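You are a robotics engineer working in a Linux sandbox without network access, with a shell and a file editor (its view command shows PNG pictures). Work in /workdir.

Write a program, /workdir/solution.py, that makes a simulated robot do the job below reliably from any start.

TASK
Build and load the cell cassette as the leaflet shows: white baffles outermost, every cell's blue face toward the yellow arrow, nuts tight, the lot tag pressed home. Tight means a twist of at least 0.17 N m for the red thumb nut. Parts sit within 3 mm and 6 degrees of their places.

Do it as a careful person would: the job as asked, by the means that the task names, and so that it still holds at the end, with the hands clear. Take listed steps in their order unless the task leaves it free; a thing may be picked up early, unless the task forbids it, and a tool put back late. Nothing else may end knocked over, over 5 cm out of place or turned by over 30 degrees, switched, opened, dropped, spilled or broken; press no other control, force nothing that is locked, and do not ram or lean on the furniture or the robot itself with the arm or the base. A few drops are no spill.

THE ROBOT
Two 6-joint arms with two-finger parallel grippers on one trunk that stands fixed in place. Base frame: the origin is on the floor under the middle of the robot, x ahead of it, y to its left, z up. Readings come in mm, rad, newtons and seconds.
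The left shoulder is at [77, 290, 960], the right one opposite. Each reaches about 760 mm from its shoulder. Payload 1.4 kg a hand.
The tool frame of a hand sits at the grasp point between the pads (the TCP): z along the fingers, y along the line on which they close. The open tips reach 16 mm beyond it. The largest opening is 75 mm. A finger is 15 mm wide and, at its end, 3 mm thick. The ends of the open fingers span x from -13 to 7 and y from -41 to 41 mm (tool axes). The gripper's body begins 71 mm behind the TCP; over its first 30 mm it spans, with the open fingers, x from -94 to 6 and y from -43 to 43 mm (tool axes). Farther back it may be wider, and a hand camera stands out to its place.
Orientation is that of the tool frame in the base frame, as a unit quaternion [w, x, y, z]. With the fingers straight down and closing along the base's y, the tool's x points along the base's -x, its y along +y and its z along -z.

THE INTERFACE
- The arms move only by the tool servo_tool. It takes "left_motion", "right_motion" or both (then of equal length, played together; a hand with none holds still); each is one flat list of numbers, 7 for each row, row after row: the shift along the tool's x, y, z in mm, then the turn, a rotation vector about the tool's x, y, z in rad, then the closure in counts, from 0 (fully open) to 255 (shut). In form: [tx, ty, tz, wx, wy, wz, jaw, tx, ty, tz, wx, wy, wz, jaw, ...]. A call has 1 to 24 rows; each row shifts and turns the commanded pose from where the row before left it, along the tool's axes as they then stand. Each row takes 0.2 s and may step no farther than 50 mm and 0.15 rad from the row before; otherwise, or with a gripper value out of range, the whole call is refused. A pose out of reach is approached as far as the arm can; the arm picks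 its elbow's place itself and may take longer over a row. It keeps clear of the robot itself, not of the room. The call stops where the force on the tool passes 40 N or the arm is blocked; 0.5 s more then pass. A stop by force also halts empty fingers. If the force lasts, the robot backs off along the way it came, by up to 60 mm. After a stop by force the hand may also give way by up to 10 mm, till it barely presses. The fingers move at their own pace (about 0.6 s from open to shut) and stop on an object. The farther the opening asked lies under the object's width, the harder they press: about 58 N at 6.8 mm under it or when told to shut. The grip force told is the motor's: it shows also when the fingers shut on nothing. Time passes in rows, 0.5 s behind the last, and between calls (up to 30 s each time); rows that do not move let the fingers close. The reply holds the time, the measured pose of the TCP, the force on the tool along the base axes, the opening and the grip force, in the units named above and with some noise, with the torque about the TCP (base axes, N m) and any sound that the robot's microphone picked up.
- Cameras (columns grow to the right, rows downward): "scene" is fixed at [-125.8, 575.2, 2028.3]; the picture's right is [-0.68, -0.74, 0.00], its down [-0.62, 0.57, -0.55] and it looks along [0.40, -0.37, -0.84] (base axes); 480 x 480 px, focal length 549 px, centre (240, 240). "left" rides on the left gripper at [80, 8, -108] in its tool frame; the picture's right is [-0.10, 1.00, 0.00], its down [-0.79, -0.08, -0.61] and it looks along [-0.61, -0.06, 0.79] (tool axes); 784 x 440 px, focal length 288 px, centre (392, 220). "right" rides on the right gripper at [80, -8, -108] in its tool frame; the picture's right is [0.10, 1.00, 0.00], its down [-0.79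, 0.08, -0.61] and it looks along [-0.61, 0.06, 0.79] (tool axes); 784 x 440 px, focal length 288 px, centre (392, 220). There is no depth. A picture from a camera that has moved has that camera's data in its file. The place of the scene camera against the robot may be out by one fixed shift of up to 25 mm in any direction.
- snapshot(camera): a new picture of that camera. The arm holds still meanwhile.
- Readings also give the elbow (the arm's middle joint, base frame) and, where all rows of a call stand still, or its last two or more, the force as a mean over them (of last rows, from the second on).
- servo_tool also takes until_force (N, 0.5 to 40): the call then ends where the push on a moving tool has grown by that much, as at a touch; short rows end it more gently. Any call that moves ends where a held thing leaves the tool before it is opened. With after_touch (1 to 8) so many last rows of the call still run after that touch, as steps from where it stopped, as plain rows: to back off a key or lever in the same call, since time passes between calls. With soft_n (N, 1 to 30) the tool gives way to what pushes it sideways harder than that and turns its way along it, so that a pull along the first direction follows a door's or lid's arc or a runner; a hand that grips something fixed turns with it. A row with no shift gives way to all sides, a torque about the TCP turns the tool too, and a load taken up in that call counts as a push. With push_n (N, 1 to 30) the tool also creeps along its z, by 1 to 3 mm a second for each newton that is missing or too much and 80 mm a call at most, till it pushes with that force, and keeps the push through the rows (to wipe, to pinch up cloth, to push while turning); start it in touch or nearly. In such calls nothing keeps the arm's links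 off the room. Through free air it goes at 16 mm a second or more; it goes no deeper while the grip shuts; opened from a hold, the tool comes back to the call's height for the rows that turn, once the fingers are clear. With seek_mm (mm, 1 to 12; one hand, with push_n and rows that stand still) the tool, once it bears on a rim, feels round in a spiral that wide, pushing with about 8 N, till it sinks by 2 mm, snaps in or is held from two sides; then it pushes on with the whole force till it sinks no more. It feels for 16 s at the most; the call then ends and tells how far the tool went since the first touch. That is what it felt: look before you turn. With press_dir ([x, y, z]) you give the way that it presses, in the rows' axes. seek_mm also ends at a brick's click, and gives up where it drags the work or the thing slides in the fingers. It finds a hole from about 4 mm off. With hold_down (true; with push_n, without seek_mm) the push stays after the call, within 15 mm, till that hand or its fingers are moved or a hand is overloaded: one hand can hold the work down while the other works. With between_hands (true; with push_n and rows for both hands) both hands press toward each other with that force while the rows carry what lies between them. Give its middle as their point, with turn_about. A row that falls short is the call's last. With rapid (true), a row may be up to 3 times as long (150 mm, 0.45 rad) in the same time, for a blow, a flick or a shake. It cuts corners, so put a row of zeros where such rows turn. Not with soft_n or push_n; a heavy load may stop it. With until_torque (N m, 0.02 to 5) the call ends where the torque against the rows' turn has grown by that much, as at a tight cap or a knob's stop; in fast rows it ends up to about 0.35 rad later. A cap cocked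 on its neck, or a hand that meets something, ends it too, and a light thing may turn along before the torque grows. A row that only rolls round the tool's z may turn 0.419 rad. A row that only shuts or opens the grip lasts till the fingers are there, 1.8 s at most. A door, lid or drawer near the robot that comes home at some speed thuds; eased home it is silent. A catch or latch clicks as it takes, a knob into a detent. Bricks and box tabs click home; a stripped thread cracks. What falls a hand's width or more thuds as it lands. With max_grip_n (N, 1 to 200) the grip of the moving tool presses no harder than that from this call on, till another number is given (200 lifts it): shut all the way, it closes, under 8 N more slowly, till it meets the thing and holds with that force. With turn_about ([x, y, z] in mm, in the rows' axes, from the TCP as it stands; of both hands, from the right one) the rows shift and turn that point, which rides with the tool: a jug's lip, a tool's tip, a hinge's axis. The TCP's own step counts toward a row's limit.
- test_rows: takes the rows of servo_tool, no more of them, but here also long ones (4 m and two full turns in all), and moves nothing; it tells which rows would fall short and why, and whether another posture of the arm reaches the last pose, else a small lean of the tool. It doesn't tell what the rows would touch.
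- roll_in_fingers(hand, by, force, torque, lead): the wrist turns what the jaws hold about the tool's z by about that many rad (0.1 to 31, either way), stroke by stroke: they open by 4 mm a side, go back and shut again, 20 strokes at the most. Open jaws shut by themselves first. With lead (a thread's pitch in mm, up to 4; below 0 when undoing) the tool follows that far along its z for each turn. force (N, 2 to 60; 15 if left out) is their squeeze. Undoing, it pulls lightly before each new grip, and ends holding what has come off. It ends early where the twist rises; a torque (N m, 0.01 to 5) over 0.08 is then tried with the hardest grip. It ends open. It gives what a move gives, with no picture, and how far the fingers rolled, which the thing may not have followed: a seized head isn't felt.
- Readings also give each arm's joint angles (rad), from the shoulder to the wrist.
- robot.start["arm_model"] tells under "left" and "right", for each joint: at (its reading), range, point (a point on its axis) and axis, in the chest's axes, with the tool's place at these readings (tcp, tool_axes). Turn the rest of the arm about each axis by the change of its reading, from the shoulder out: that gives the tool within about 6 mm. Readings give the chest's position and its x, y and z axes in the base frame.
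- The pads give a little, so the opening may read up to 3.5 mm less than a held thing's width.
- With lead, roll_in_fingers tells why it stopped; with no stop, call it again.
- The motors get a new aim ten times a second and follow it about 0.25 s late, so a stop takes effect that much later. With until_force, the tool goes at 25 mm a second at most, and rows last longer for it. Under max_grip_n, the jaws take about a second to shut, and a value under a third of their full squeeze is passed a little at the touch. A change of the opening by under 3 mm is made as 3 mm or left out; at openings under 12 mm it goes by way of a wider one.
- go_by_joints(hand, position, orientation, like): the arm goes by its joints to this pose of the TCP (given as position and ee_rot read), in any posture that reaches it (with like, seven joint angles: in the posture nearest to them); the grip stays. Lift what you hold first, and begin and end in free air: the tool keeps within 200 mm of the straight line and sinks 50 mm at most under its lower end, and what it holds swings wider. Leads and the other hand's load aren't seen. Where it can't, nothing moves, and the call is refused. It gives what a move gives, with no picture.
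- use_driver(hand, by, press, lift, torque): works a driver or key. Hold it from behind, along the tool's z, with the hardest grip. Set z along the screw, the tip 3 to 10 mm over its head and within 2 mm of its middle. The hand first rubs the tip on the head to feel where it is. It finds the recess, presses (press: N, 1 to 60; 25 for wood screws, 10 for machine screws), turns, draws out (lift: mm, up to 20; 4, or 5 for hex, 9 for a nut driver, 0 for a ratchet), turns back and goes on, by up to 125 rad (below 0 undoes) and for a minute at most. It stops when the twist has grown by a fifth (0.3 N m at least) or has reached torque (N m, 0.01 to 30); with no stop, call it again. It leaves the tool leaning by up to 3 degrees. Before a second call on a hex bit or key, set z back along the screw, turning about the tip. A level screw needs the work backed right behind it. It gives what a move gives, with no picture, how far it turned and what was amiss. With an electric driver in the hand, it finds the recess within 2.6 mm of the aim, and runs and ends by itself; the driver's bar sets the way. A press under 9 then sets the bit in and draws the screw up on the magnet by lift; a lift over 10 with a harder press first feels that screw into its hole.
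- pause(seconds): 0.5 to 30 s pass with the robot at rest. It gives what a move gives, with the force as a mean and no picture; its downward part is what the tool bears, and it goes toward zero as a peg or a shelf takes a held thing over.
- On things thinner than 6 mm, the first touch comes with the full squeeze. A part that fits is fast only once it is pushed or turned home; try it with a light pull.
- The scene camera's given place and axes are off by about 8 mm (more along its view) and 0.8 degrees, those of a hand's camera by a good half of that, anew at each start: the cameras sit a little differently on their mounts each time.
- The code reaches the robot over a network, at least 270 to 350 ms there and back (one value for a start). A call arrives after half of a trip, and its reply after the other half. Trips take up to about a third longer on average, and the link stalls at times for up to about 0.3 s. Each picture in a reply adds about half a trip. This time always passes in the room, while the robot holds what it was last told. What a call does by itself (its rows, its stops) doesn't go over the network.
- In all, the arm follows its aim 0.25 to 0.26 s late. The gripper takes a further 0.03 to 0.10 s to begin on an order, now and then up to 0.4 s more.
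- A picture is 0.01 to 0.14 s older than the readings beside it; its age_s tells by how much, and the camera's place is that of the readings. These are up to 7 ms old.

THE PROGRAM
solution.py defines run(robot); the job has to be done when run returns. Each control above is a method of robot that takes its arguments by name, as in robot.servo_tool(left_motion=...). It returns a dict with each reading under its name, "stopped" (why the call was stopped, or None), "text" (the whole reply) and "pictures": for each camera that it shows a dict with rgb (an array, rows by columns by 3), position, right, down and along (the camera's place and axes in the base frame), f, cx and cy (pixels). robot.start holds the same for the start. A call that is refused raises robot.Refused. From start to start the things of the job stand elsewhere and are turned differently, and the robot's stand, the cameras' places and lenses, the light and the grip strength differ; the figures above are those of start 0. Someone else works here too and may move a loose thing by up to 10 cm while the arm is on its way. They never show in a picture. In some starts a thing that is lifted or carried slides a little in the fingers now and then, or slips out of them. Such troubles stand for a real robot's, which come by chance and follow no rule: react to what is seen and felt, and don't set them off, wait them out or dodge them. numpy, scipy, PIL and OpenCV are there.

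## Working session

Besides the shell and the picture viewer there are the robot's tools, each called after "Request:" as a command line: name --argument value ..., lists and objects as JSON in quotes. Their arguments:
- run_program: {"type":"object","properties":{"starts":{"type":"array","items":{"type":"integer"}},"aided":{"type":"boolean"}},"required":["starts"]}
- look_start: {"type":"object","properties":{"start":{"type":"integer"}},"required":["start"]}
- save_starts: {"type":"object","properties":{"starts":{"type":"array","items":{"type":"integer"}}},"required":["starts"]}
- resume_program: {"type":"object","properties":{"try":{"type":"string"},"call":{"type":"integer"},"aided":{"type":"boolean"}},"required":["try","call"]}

Start 0 reads:
time_s: 0.0
left_position: [312.1, 119.9, 998.6]
left_ee_rot: [0.004, 0.001, 1.0, -0.009]
left_ft_force: [-0.6, 0.9, 0.2]
left_moment: [-0.02, 0.01, 0.0]
left_grip_width: 75.0
left_gripper_force: 0.0
left_joint angles: [0.543, 0.274, 0.0, 1.436, 1.415, 1.56, 0.541]
left_elbow: [138.0, 253.0, 1214.0]
right_position: [261.9, -466.6, 996.7]
right_ee_rot: [-0.001, 0.002, 1.0, -0.007]
right_ft_force: [-0.2, 0.4, -0.1]
right_moment: [0.0, 0.0, -0.03]
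right_grip_width: 75.0
right_gripper_force: 0.1
right_joint angles: [-0.588, 0.091, 0.0, 1.665, 1.379, 1.583, -0.585]
right_elbow: [96.0, -324.1, 1222.8]
chest position: [-0.0, 0.0, 959.9]
chest axes: [[1.0, 0.0, 0.0], [0.0, 1.0, 0.0], [0.0, 0.0, 1.0]]
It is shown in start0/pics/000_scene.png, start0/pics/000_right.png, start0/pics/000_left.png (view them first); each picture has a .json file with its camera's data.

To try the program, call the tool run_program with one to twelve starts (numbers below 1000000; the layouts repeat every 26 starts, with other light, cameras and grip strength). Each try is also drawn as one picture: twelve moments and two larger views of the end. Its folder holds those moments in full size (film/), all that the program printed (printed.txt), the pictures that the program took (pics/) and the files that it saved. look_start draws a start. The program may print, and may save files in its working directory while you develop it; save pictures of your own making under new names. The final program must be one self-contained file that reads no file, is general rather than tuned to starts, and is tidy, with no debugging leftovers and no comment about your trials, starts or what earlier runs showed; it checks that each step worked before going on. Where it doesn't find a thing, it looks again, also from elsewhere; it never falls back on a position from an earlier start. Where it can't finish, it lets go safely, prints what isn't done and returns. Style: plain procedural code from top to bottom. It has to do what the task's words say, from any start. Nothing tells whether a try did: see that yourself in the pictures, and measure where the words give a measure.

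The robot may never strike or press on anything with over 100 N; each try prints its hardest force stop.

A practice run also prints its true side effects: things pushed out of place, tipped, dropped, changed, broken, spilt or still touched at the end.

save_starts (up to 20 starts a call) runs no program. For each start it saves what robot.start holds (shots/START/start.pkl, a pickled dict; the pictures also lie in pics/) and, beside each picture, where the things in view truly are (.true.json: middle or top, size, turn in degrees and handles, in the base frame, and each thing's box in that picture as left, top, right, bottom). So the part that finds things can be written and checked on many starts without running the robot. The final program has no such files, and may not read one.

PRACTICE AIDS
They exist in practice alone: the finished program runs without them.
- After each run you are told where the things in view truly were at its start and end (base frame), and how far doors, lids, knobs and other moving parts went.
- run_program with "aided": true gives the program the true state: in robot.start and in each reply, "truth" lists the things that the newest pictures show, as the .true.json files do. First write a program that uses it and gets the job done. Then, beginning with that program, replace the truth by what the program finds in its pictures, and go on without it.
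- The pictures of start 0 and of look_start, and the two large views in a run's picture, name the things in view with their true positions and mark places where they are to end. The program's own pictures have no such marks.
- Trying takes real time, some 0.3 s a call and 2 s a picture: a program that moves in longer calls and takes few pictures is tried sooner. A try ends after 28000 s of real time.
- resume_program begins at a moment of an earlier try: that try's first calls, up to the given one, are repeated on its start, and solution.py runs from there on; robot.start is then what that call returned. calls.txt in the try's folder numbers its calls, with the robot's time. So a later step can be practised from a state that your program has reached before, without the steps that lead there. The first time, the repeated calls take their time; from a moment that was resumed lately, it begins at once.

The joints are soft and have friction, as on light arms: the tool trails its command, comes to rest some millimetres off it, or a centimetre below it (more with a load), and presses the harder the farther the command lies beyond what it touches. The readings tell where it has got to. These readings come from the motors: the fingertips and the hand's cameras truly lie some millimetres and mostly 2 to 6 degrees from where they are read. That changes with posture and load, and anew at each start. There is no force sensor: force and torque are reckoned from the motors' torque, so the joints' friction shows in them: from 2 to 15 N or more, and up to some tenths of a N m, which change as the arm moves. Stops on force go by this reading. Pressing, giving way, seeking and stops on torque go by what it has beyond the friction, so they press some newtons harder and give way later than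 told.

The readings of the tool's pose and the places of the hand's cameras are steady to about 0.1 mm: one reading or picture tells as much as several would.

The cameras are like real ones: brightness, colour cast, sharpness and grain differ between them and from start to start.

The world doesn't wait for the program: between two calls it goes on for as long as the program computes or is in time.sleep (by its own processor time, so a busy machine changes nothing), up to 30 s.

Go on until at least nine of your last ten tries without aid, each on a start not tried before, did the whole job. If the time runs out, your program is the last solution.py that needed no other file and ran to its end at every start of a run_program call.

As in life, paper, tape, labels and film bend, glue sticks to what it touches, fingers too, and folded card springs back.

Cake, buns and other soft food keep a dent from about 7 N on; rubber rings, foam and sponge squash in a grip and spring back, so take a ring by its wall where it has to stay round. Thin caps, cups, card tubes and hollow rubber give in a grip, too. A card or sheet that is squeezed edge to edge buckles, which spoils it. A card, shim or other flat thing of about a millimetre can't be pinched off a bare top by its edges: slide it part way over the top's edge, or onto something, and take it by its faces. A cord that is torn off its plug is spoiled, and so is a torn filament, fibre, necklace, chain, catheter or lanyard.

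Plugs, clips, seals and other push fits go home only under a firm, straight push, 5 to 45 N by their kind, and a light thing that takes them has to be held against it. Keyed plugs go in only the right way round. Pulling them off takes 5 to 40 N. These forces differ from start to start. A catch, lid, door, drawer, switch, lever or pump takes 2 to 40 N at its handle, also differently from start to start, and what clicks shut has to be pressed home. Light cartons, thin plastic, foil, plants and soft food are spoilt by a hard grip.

```bash
cd /workdir && ls -laR . | head -50 && cat start0/pics/*.json; nproc; free -g; python3 -c "import sys, numpy, scipy, cv2, PIL; print(sys.version, numpy.__version__, scipy.__version__, cv2.__version__, PIL.__version__)"
```

```text
.:
total 16
drwxr-xr-x  4 agent agent 4096 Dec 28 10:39 .
drwxr-xr-x 22 root  root  4096 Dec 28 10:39 ..
drwxr-xr-x  2 agent agent 4096 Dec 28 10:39 pics
drwxr-xr-x  3 agent agent 4096 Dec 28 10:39 start0

./pics:
total 8
drwxr-xr-x 2 agent agent 4096 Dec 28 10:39 .
drwxr-xr-x 4 agent agent 4096 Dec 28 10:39 ..

./start0:
total 12
drwxr-xr-x 3 agent agent 4096 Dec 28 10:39 .
drwxr-xr-x 4 agent agent 4096 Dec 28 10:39 ..
drwxr-xr-x 2 agent agent 4096 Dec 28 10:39 pics

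./start0/pics:
total 1208
drwxr-xr-x 2 agent agent   4096 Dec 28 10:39 .
drwxr-xr-x 3 agent agent   4096 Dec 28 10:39 ..
-rw-r--r-- 1 agent agent    196 Jan  1  1970 000_left.json
-rw-r--r-- 1 agent agent 460726 Jan  1  1970 000_left.png
-rw-r--r-- 1 agent agent    195 Jan  1  1970 000_right.json
-rw-r--r-- 1 agent agent 366348 Jan  1  1970 000_right.png
-rw-r--r-- 1 agent agent    197 Jan  1  1970 000_scene.json
-rw-r--r-- 1 agent agent 382924 Jan  1  1970 000_scene.png
{"position": [232.6, 130.0, 1105.4], "right": [0.1004, 0.9948, -0.016], "down": [0.782, -0.0691, 0.6194], "along": [0.6151, -0.0747, -0.7849], "f": 288.2, "cx": 392.0, "cy": 220.0, "age_s": 0.039}{"position": [182.9, -472.6, 1104.4], "right": [-0.0924, 0.9956, -0.013], "down": [0.789, 0.0812, 0.6091], "along": [0.6074, 0.0461, -0.793], "f": 288.2, "cx": 392.0, "cy": 220.0, "age_s": 0.032}{"position": [-125.8, 575.2, 2028.3], "right": [-0.6765, -0.7364, 0.0], "down": [-0.6157, 0.5657, -0.5485], "along": [0.404, -0.3711, -0.8361], "f": 548.7, "cx": 240.0, "cy": 240.0, "age_s": 0.073}2
               total        used        free      shared  buff/cache   available
Mem:               3           0           3           0           0           3
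Swap:              0           0           0
3.13.15 (main, Aug  5 2026, 12:25:43) [GCC 15.3.0] 2.3.5 1.16.1 4.12.0 12.3.0
```

View /workdir/start0/pics/000_scene.png

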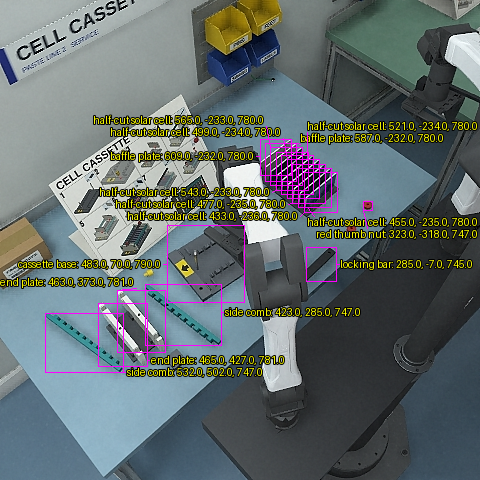

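View /workdir/start0/pics/000_right.png

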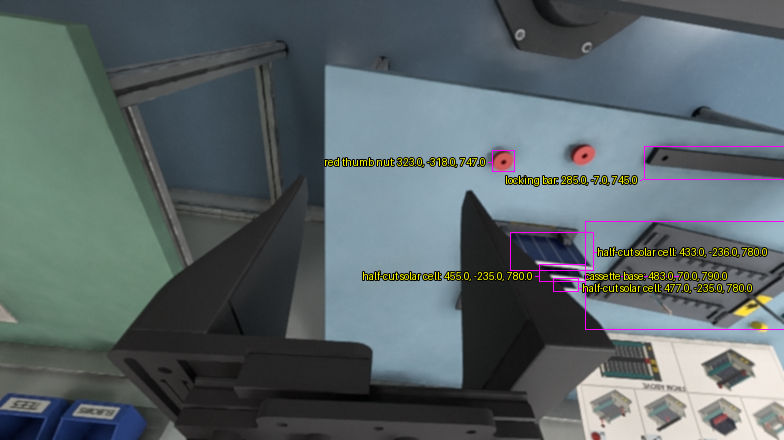

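View /workdir/start0/pics/000_left.png

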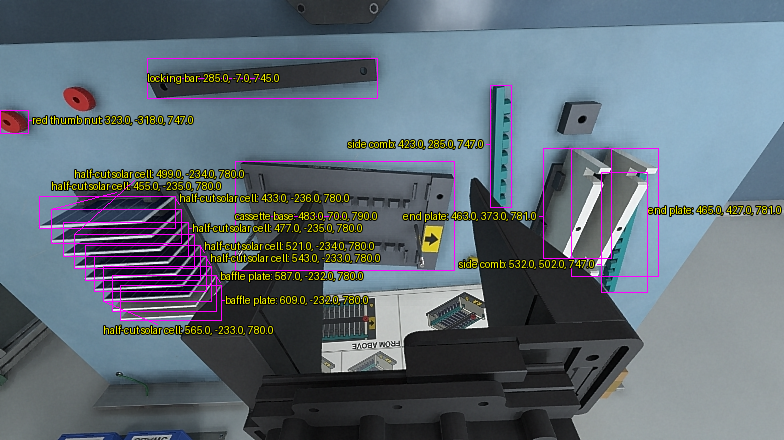

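Request:
save_starts --starts '[0,1,2,3,4,5,6,7,8,9,10,11,12,13,14,15,16,17,18,19]'

```text
shots/0: start.pkl, pics/000_scene.true.json, pics/000_right.true.json, pics/000_left.true.json
shots/1: start.pkl, pics/000_scene.true.json, pics/000_right.true.json, pics/000_left.true.json
shots/2: start.pkl, pics/000_scene.true.json, pics/000_right.true.json, pics/000_left.true.json
shots/3: start.pkl, pics/000_scene.true.json, pics/000_right.true.json, pics/000_left.true.json
shots/4: start.pkl, pics/000_scene.true.json, pics/000_right.true.json, pics/000_left.true.json
shots/5: start.pkl, pics/000_scene.true.json, pics/000_right.true.json, pics/000_left.true.json
shots/6: start.pkl, pics/000_scene.true.json, pics/000_right.true.json, pics/000_left.true.json
shots/7: start.pkl, pics/000_scene.true.json, pics/000_right.true.json, pics/000_left.true.json
shots/8: start.pkl, pics/000_scene.true.json, pics/000_right.true.json, pics/000_left.true.json
shots/9: start.pkl, pics/000_scene.true.json, pics/000_right.true.json, pics/000_left.true.json
shots/10: start.pkl, pics/000_scene.true.json, pics/000_right.true.json, pics/000_left.true.json
shots/11: start.pkl, pics/000_scene.true.json, pics/000_right.true.json, pics/000_left.true.json
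shots/12: start.pkl, pics/000_scene.true.json, pics/000_right.true.json, pics/000_left.true.json
shots/13: start.pkl, pics/000_scene.true.json, pics/000_right.true.json, pics/000_left.true.json
shots/14: start.pkl, pics/000_scene.true.json, pics/000_right.true.json, pics/000_left.true.json
shots/15: start.pkl, pics/000_scene.true.json, pics/000_right.true.json, pics/000_left.true.json
shots/16: start.pkl, pics/000_scene.true.json, pics/000_right.true.json, pics/000_left.true.json
shots/17: start.pkl, pics/000_scene.true.json, pics/000_right.true.json, pics/000_left.true.json
shots/18: start.pkl, pics/000_scene.true.json, pics/000_right.true.json, pics/000_left.true.json
shots/19: start.pkl, pics/000_scene.true.json, pics/000_right.true.json, pics/000_left.true.json
```

Request:
save_starts --starts '[20,21,22,23,24,25]'

```text
shots/20: start.pkl, pics/000_scene.true.json, pics/000_right.true.json, pics/000_left.true.json
shots/21: start.pkl, pics/000_scene.true.json, pics/000_right.true.json, pics/000_left.true.json
shots/22: start.pkl, pics/000_scene.true.json, pics/000_right.true.json, pics/000_left.true.json
shots/23: start.pkl, pics/000_scene.true.json, pics/000_right.true.json, pics/000_left.true.json
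shots/24: start.pkl, pics/000_scene.true.json, pics/000_right.true.json, pics/000_left.true.json
shots/25: start.pkl, pics/000_scene.true.json, pics/000_right.true.json, pics/000_left.true.json
```

```bash
cd /workdir && ls shots/0 shots/0/pics; cat shots/0/pics/000_scene.true.json; echo; cat shots/0/pics/000_left.true.json; echo; python3 -c "
import pickle
d=pickle.load(open('shots/0/start.pkl','rb'))
for k,v in d.items():
    if k=='pictures':
        for c,p in v.items(): print(c,{a:(b if a!='rgb' else b.shape) for a,b in p.items()})
    else: print(k,':',v)
"
```

```text
shots/0:
pics
start.pkl

shots/0/pics:
000_left.json
000_left.png
000_left.true.json
000_right.json
000_right.png
000_right.true.json
000_scene.json
000_scene.png
000_scene.true.json
{"time_s": 0.0, "things": [{"name": "cassette base", "centre": [483.0, 70.0, 790.0], "size": [286.0, 168.0, 101.0], "yaw": -96.0, "tilt": 0, "foot_top_z": [740.0, 841.0], "box": [167, 225, 244, 302]}, {"name": "end plate", "centre": [465.0, 427.0, 781.0], "size": [12.0, 168.0, 66.0], "yaw": -92.0, "tilt": 0, "foot_top_z": [748.0, 814.0], "box": [98, 303, 147, 366]}, {"name": "side comb", "centre": [423.0, 285.0, 747.0], "size": [248.0, 18.0, 14.0], "yaw": 8.0, "tilt": 0, "foot_top_z": [740.0, 754.0], "box": [145, 284, 221, 345]}, {"name": "end plate", "centre": [463.0, 373.0, 781.0], "size": [12.0, 168.0, 66.0], "yaw": -92.0, "tilt": 0, "foot_top_z": [748.0, 814.0], "box": [117, 290, 165, 352]}, {"name": "side comb", "centre": [532.0, 502.0, 747.0], "size": [248.0, 18.0, 14.0], "yaw": -168.0, "tilt": 0, "foot_top_z": [740.0, 754.0], "box": [45, 313, 123, 372]}, {"name": "baffle plate", "centre": [587.0, -232.0, 780.0], "size": [128.0, 4.0, 64.0], "yaw": -89.0, "tilt": 0, "foot_top_z": [748.0, 812.0], "box": [265, 143,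 296, 181]}, {"name": "half-cut solar cell", "centre": [433.0, -236.0, 780.0], "size": [128.0, 4.0, 64.0], "yaw": -89.0, "tilt": 0, "foot_top_z": [748.0, 812.0], "box": [304, 172, 337, 212]}, {"name": "half-cut solar cell", "centre": [455.0, -235.0, 780.0], "size": [128.0, 4.0, 64.0], "yaw": -89.0, "tilt": 0, "foot_top_z": [748.0, 812.0], "box": [298, 168, 331, 207]}, {"name": "half-cut solar cell", "centre": [477.0, -235.0, 780.0], "size": [128.0, 4.0, 64.0], "yaw": -89.0, "tilt": 0, "foot_top_z": [748.0, 812.0], "box": [292, 164, 325, 203]}, {"name": "half-cut solar cell", "centre": [499.0, -234.0, 780.0], "size": [128.0, 4.0, 64.0], "yaw": -89.0, "tilt": 0, "foot_top_z": [748.0, 812.0], "box": [287, 159, 319, 198]}, {"name": "half-cut solar cell", "centre": [521.0, -234.0, 780.0], "size": [128.0, 4.0, 64.0], "yaw": -89.0, "tilt": 0, "foot_top_z": [748.0, 812.0], "box": [281, 155, 313, 194]}, {"name": "half-cut solar cell", "centre": [543.0, -233.0, 780.0], "size": [128.0, 4.0, 64.0], "yaw": -89.0, "tilt": 0, "foot_top_z": [748.0, 812.0], "box": [276, 152, 308, 190]}, {"name": "half-cut solar cell", "centre": [565.0, -233.0, 780.0], "size": [128.0, 4.0, 64.0], "yaw": -89.0, "tilt": 0, "foot_top_z": [748.0, 812.0], "box": [270, 147, 302, 185]}, {"name": "baffle plate", "centre": [609.0, -232.0, 780.0], "size": [128.0, 4.0, 64.0], "yaw": -89.0, "tilt": 0, "foot_top_z": [748.0, 812.0], "box": [260, 139, 291, 175]}, {"name": "locking bar", "centre": [285.0, -7.0, 745.0], "size": [256.0, 22.0, 10.0], "yaw": -87.0, "tilt": 0, "foot_top_z": [740.0, 750.0], "box": [306, 247, 336, 281]}, {"name": "red thumb nut", "centre": [323.0, -318.0, 747.0], "size": [25.0, 25.0, 14.0], "yaw": -87.0, "tilt": 0, "foot_top_z": [740.0, 754.0], "box": [363, 201, 372, 210]}]}
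{"time_s": 0.0, "things": [{"name": "cassette base", "centre": [483.0, 70.0, 790.0], "size": [286.0, 168.0, 101.0], "yaw": -96.0, "tilt": 0, "foot_top_z": [740.0, 841.0], "box": [235, 161, 454, 270]}, {"name": "end plate", "centre": [465.0, 427.0, 781.0], "size": [12.0, 168.0, 66.0], "yaw": -92.0, "tilt": 0, "foot_top_z": [748.0, 814.0], "box": [571, 148, 658, 276]}, {"name": "side comb", "centre": [423.0, 285.0, 747.0], "size": [248.0, 18.0, 14.0], "yaw": 8.0, "tilt": 0, "foot_top_z": [740.0, 754.0], "box": [490, 85, 511, 207]}, {"name": "end plate", "centre": [463.0, 373.0, 781.0], "size": [12.0, 168.0, 66.0], "yaw": -92.0, "tilt": 0, "foot_top_z": [748.0, 814.0], "box": [543, 148, 611, 258]}, {"name": "side comb", "centre": [532.0, 502.0, 747.0], "size": [248.0, 18.0, 14.0], "yaw": -168.0, "tilt": 0, "foot_top_z": [740.0, 754.0], "box": [601, 172, 647, 292]}, {"name": "baffle plate", "centre": [587.0, -232.0, 780.0], "size": [128.0, 4.0, 64.0], "yaw": -89.0, "tilt": 0, "foot_top_z": [748.0, 812.0], "box": [112, 275, 216, 311]}, {"name": "half-cut solar cell", "centre": [433.0, -236.0, 780.0], "size": [128.0, 4.0, 64.0], "yaw": -89.0, "tilt": 0, "foot_top_z": [748.0, 812.0], "box": [39, 196, 175, 228]}, {"name": "half-cut solar cell", "centre": [455.0, -235.0, 780.0], "size": [128.0, 4.0, 64.0], "yaw": -89.0, "tilt": 0, "foot_top_z": [748.0, 812.0], "box": [51, 209, 181, 243]}, {"name": "half-cut solar cell", "centre": [477.0, -235.0, 780.0], "size": [128.0, 4.0, 64.0], "yaw": -89.0, "tilt": 0, "foot_top_z": [748.0, 812.0], "box": [63, 222, 188, 256]}, {"name": "half-cut solar cell", "centre": [499.0, -234.0, 780.0], "size": [128.0, 4.0, 64.0], "yaw": -89.0, "tilt": 0, "foot_top_z": [748.0, 812.0], "box": [74, 234, 194, 268]}, {"name": "half-cut solar cell", "centre":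 [521.0, -234.0, 780.0], "size": [128.0, 4.0, 64.0], "yaw": -89.0, "tilt": 0, "foot_top_z": [748.0, 812.0], "box": [85, 245, 200, 280]}, {"name": "half-cut solar cell", "centre": [543.0, -233.0, 780.0], "size": [128.0, 4.0, 64.0], "yaw": -89.0, "tilt": 0, "foot_top_z": [748.0, 812.0], "box": [94, 256, 206, 291]}, {"name": "half-cut solar cell", "centre": [565.0, -233.0, 780.0], "size": [128.0, 4.0, 64.0], "yaw": -89.0, "tilt": 0, "foot_top_z": [748.0, 812.0], "box": [103, 266, 211, 301]}, {"name": "baffle plate", "centre": [609.0, -232.0, 780.0], "size": [128.0, 4.0, 64.0], "yaw": -89.0, "tilt": 0, "foot_top_z": [748.0, 812.0], "box": [120, 285, 221, 320]}, {"name": "locking bar", "centre": [285.0, -7.0, 745.0], "size": [256.0, 22.0, 10.0], "yaw": -87.0, "tilt": 0, "foot_top_z": [740.0, 750.0], "box": [147, 58, 377, 98]}, {"name": "red thumb nut", "centre": [323.0, -318.0, 747.0], "size": [25.0, 25.0, 14.0], "yaw": -87.0, "tilt": 0, "foot_top_z": [740.0, 754.0], "box": [0, 110, 28, 133]}]}
stopped : None
text : time_s: 0.0
left_position: [312.1, 119.9, 998.6]
left_ee_rot: [0.004, 0.001, 1.0, -0.009]
left_ft_force: [-0.6, 0.9, 0.2]
left_moment: [-0.02, 0.01, 0.0]
left_grip_width: 75.0
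left_gripper_force: 0.0
left_joint angles: [0.543, 0.274, 0.0, 1.436, 1.415, 1.56, 0.541]
left_elbow: [138.0, 253.0, 1214.0]
right_position: [261.9, -466.6, 996.7]
right_ee_rot: [-0.001, 0.002, 1.0, -0.007]
right_ft_force: [-0.2, 0.4, -0.1]
right_moment: [0.0, 0.0, -0.03]
right_grip_width: 75.0
right_gripper_force: 0.1
right_joint angles: [-0.588, 0.091, 0.0, 1.665, 1.379, 1.583, -0.585]
right_elbow: [96.0, -324.1, 1222.8]
chest position: [-0.0, 0.0, 959.9]
chest axes: [[1.0, 0.0, 0.0], [0.0, 1.0, 0.0], [0.0, 0.0, 1.0]]
time_s : 0.0
left_position : [312.1, 119.9, 998.6]
left_ee_rot : [0.004, 0.001, 1.0, -0.009]
left_ft_force : [-0.6, 0.9, 0.2]
left_moment : [-0.02, 0.01, 0.0]
left_grip_width : 75.0
left_gripper_force : 0.0
left_joint angles : [0.543, 0.274, 0.0, 1.436, 1.415, 1.56, 0.541]
left_elbow : [138.0, 253.0, 1214.0]
right_position : [261.9, -466.6, 996.7]
right_ee_rot : [-0.001, 0.002, 1.0, -0.007]
right_ft_force : [-0.2, 0.4, -0.1]
right_moment : [0.0, 0.0, -0.03]
right_grip_width : 75.0
right_gripper_force : 0.1
right_joint angles : [-0.588, 0.091, 0.0, 1.665, 1.379, 1.583, -0.585]
right_elbow : [96.0, -324.1, 1222.8]
chest position : [-0.0, 0.0, 959.9]
chest axes : [[1.0, 0.0, 0.0], [0.0, 1.0, 0.0], [0.0, 0.0, 1.0]]
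scene {'position': array([-125.8,  575.2, 2028.3]), 'right': array([-0.6765, -0.7364,  0.    ]), 'down': array([-0.6157,  0.5657, -0.5485]), 'along': array([ 0.404 , -0.3711, -0.8361]), 'f': 548.7, 'cx': 240.0, 'cy': 240.0, 'age_s': 0.073, 'rgb': (480, 480, 3)}
right {'position': array([ 182.9, -472.6, 1104.4]), 'right': array([-0.0924,  0.9956, -0.013 ]), 'down': array([0.789 , 0.0812, 0.6091]), 'along': array([ 0.6074,  0.0461, -0.793 ]), 'f': 288.2, 'cx': 392.0, 'cy': 220.0, 'age_s': 0.032, 'rgb': (440, 784, 3)}
left {'position': array([ 232.6,  130. , 1105.4]), 'right': array([ 0.1004,  0.9948, -0.016 ]), 'down': array([ 0.782 , -0.0691,  0.6194]), 'along': array([ 0.6151, -0.0747, -0.7849]), 'f': 288.2, 'cx': 392.0, 'cy': 220.0, 'age_s': 0.039, 'rgb': (440, 784, 3)}
arm_model : {'left': {'at': [0.5421, 0.27454, 0.0, 1.43623, 1.41459, 1.56067, 0.54035], 'range': [[-2.58309, 3.01942], [-1.53589, 2.05949], [0.0, 0.0], [0.03491, 3.05433], [-1.53589, 1.53589], [0.03491, 3.10669], [-2.05949, 2.05949]], 'point': [[60.0, 300.0, -40.9], [77.1, 289.7, 0.0], [77.1, 289.7, 0.0], [138.4, 252.7, 254.1], [353.4, 123.2, 279.3], [388.3, 102.3, 206.0], [354.7, 122.0, 170.1]], 'axis': [[0.0, 0.0, -1.0], [0.516, 0.8566, 0.0], [0.0, 0.0, 0.0], [0.516, 0.8566, 0.0], [0.516, 0.8566, 0.0], [0.8565, -0.5159, 0.0162], [-0.0086, 0.017, 0.9998]], 'slides': [False, False, False, False, False, False, False], 'tcp': [311.9, 119.9, 38.7], 'tool_axes': [[-1.0, 0.0018, -0.0087], [0.002, 0.9999, -0.017], [0.0086, -0.017, -0.9998]]}, 'right': {'at': [-0.58887, 0.09058, 0.0, 1.66574, 1.37933, 1.58301, -0.58486], 'range': [[-2.58309, 3.01942], [-1.53589, 2.05949], [0.0, 0.0], [0.03491, 3.05433], [-1.53589, 1.53589], [0.03491, 3.10669], [-2.05949, 2.05949]], 'point': [[60.0, -300.0, -40.9], [76.6, -311.1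, 0.0], [76.6, -311.1, 0.0], [96.5, -324.4, 262.9], [305.9, -464.3, 276.7], [339.1, -486.5, 202.9], [306.2, -465.0, 167.4]], 'axis': [[0.0, 0.0, 1.0], [0.5555, 0.8315, 0.0], [0.0, 0.0, 0.0], [0.5555, 0.8315, 0.0], [0.5555, 0.8315, 0.0], [-0.8315, 0.5555, -0.0059], [-0.0019, -0.0134, -0.9999]], 'slides': [False, False, False, False, False, False, False], 'tcp': [262.0, -466.6, 36.5], 'tool_axes': [[-1.0, 0.0042, 0.0018], [0.0042, 0.9999, -0.0134], [-0.0019, -0.0134, -0.9999]]}}
```

```bash
cd /workdir && mkdir -p v && python3 -c "
from PIL import Image
ims=[Image.open(f'shots/{i}/pics/000_scene.png') for i in range(26)]
for k in range(3):
    W=Image.new('RGB',(480*3,480*3))
    for j,im in enumerate(ims[k*9:k*9+9]): W.paste(im,((j%3)*480,(j//3)*480))
    W.save(f'v/scenes{k}.png')
im=ims[0].crop((30,80,390,390)).resize((1440,1240),Image.LANCZOS); im.save('v/s0.png')
"
```

```text
(no output)
```

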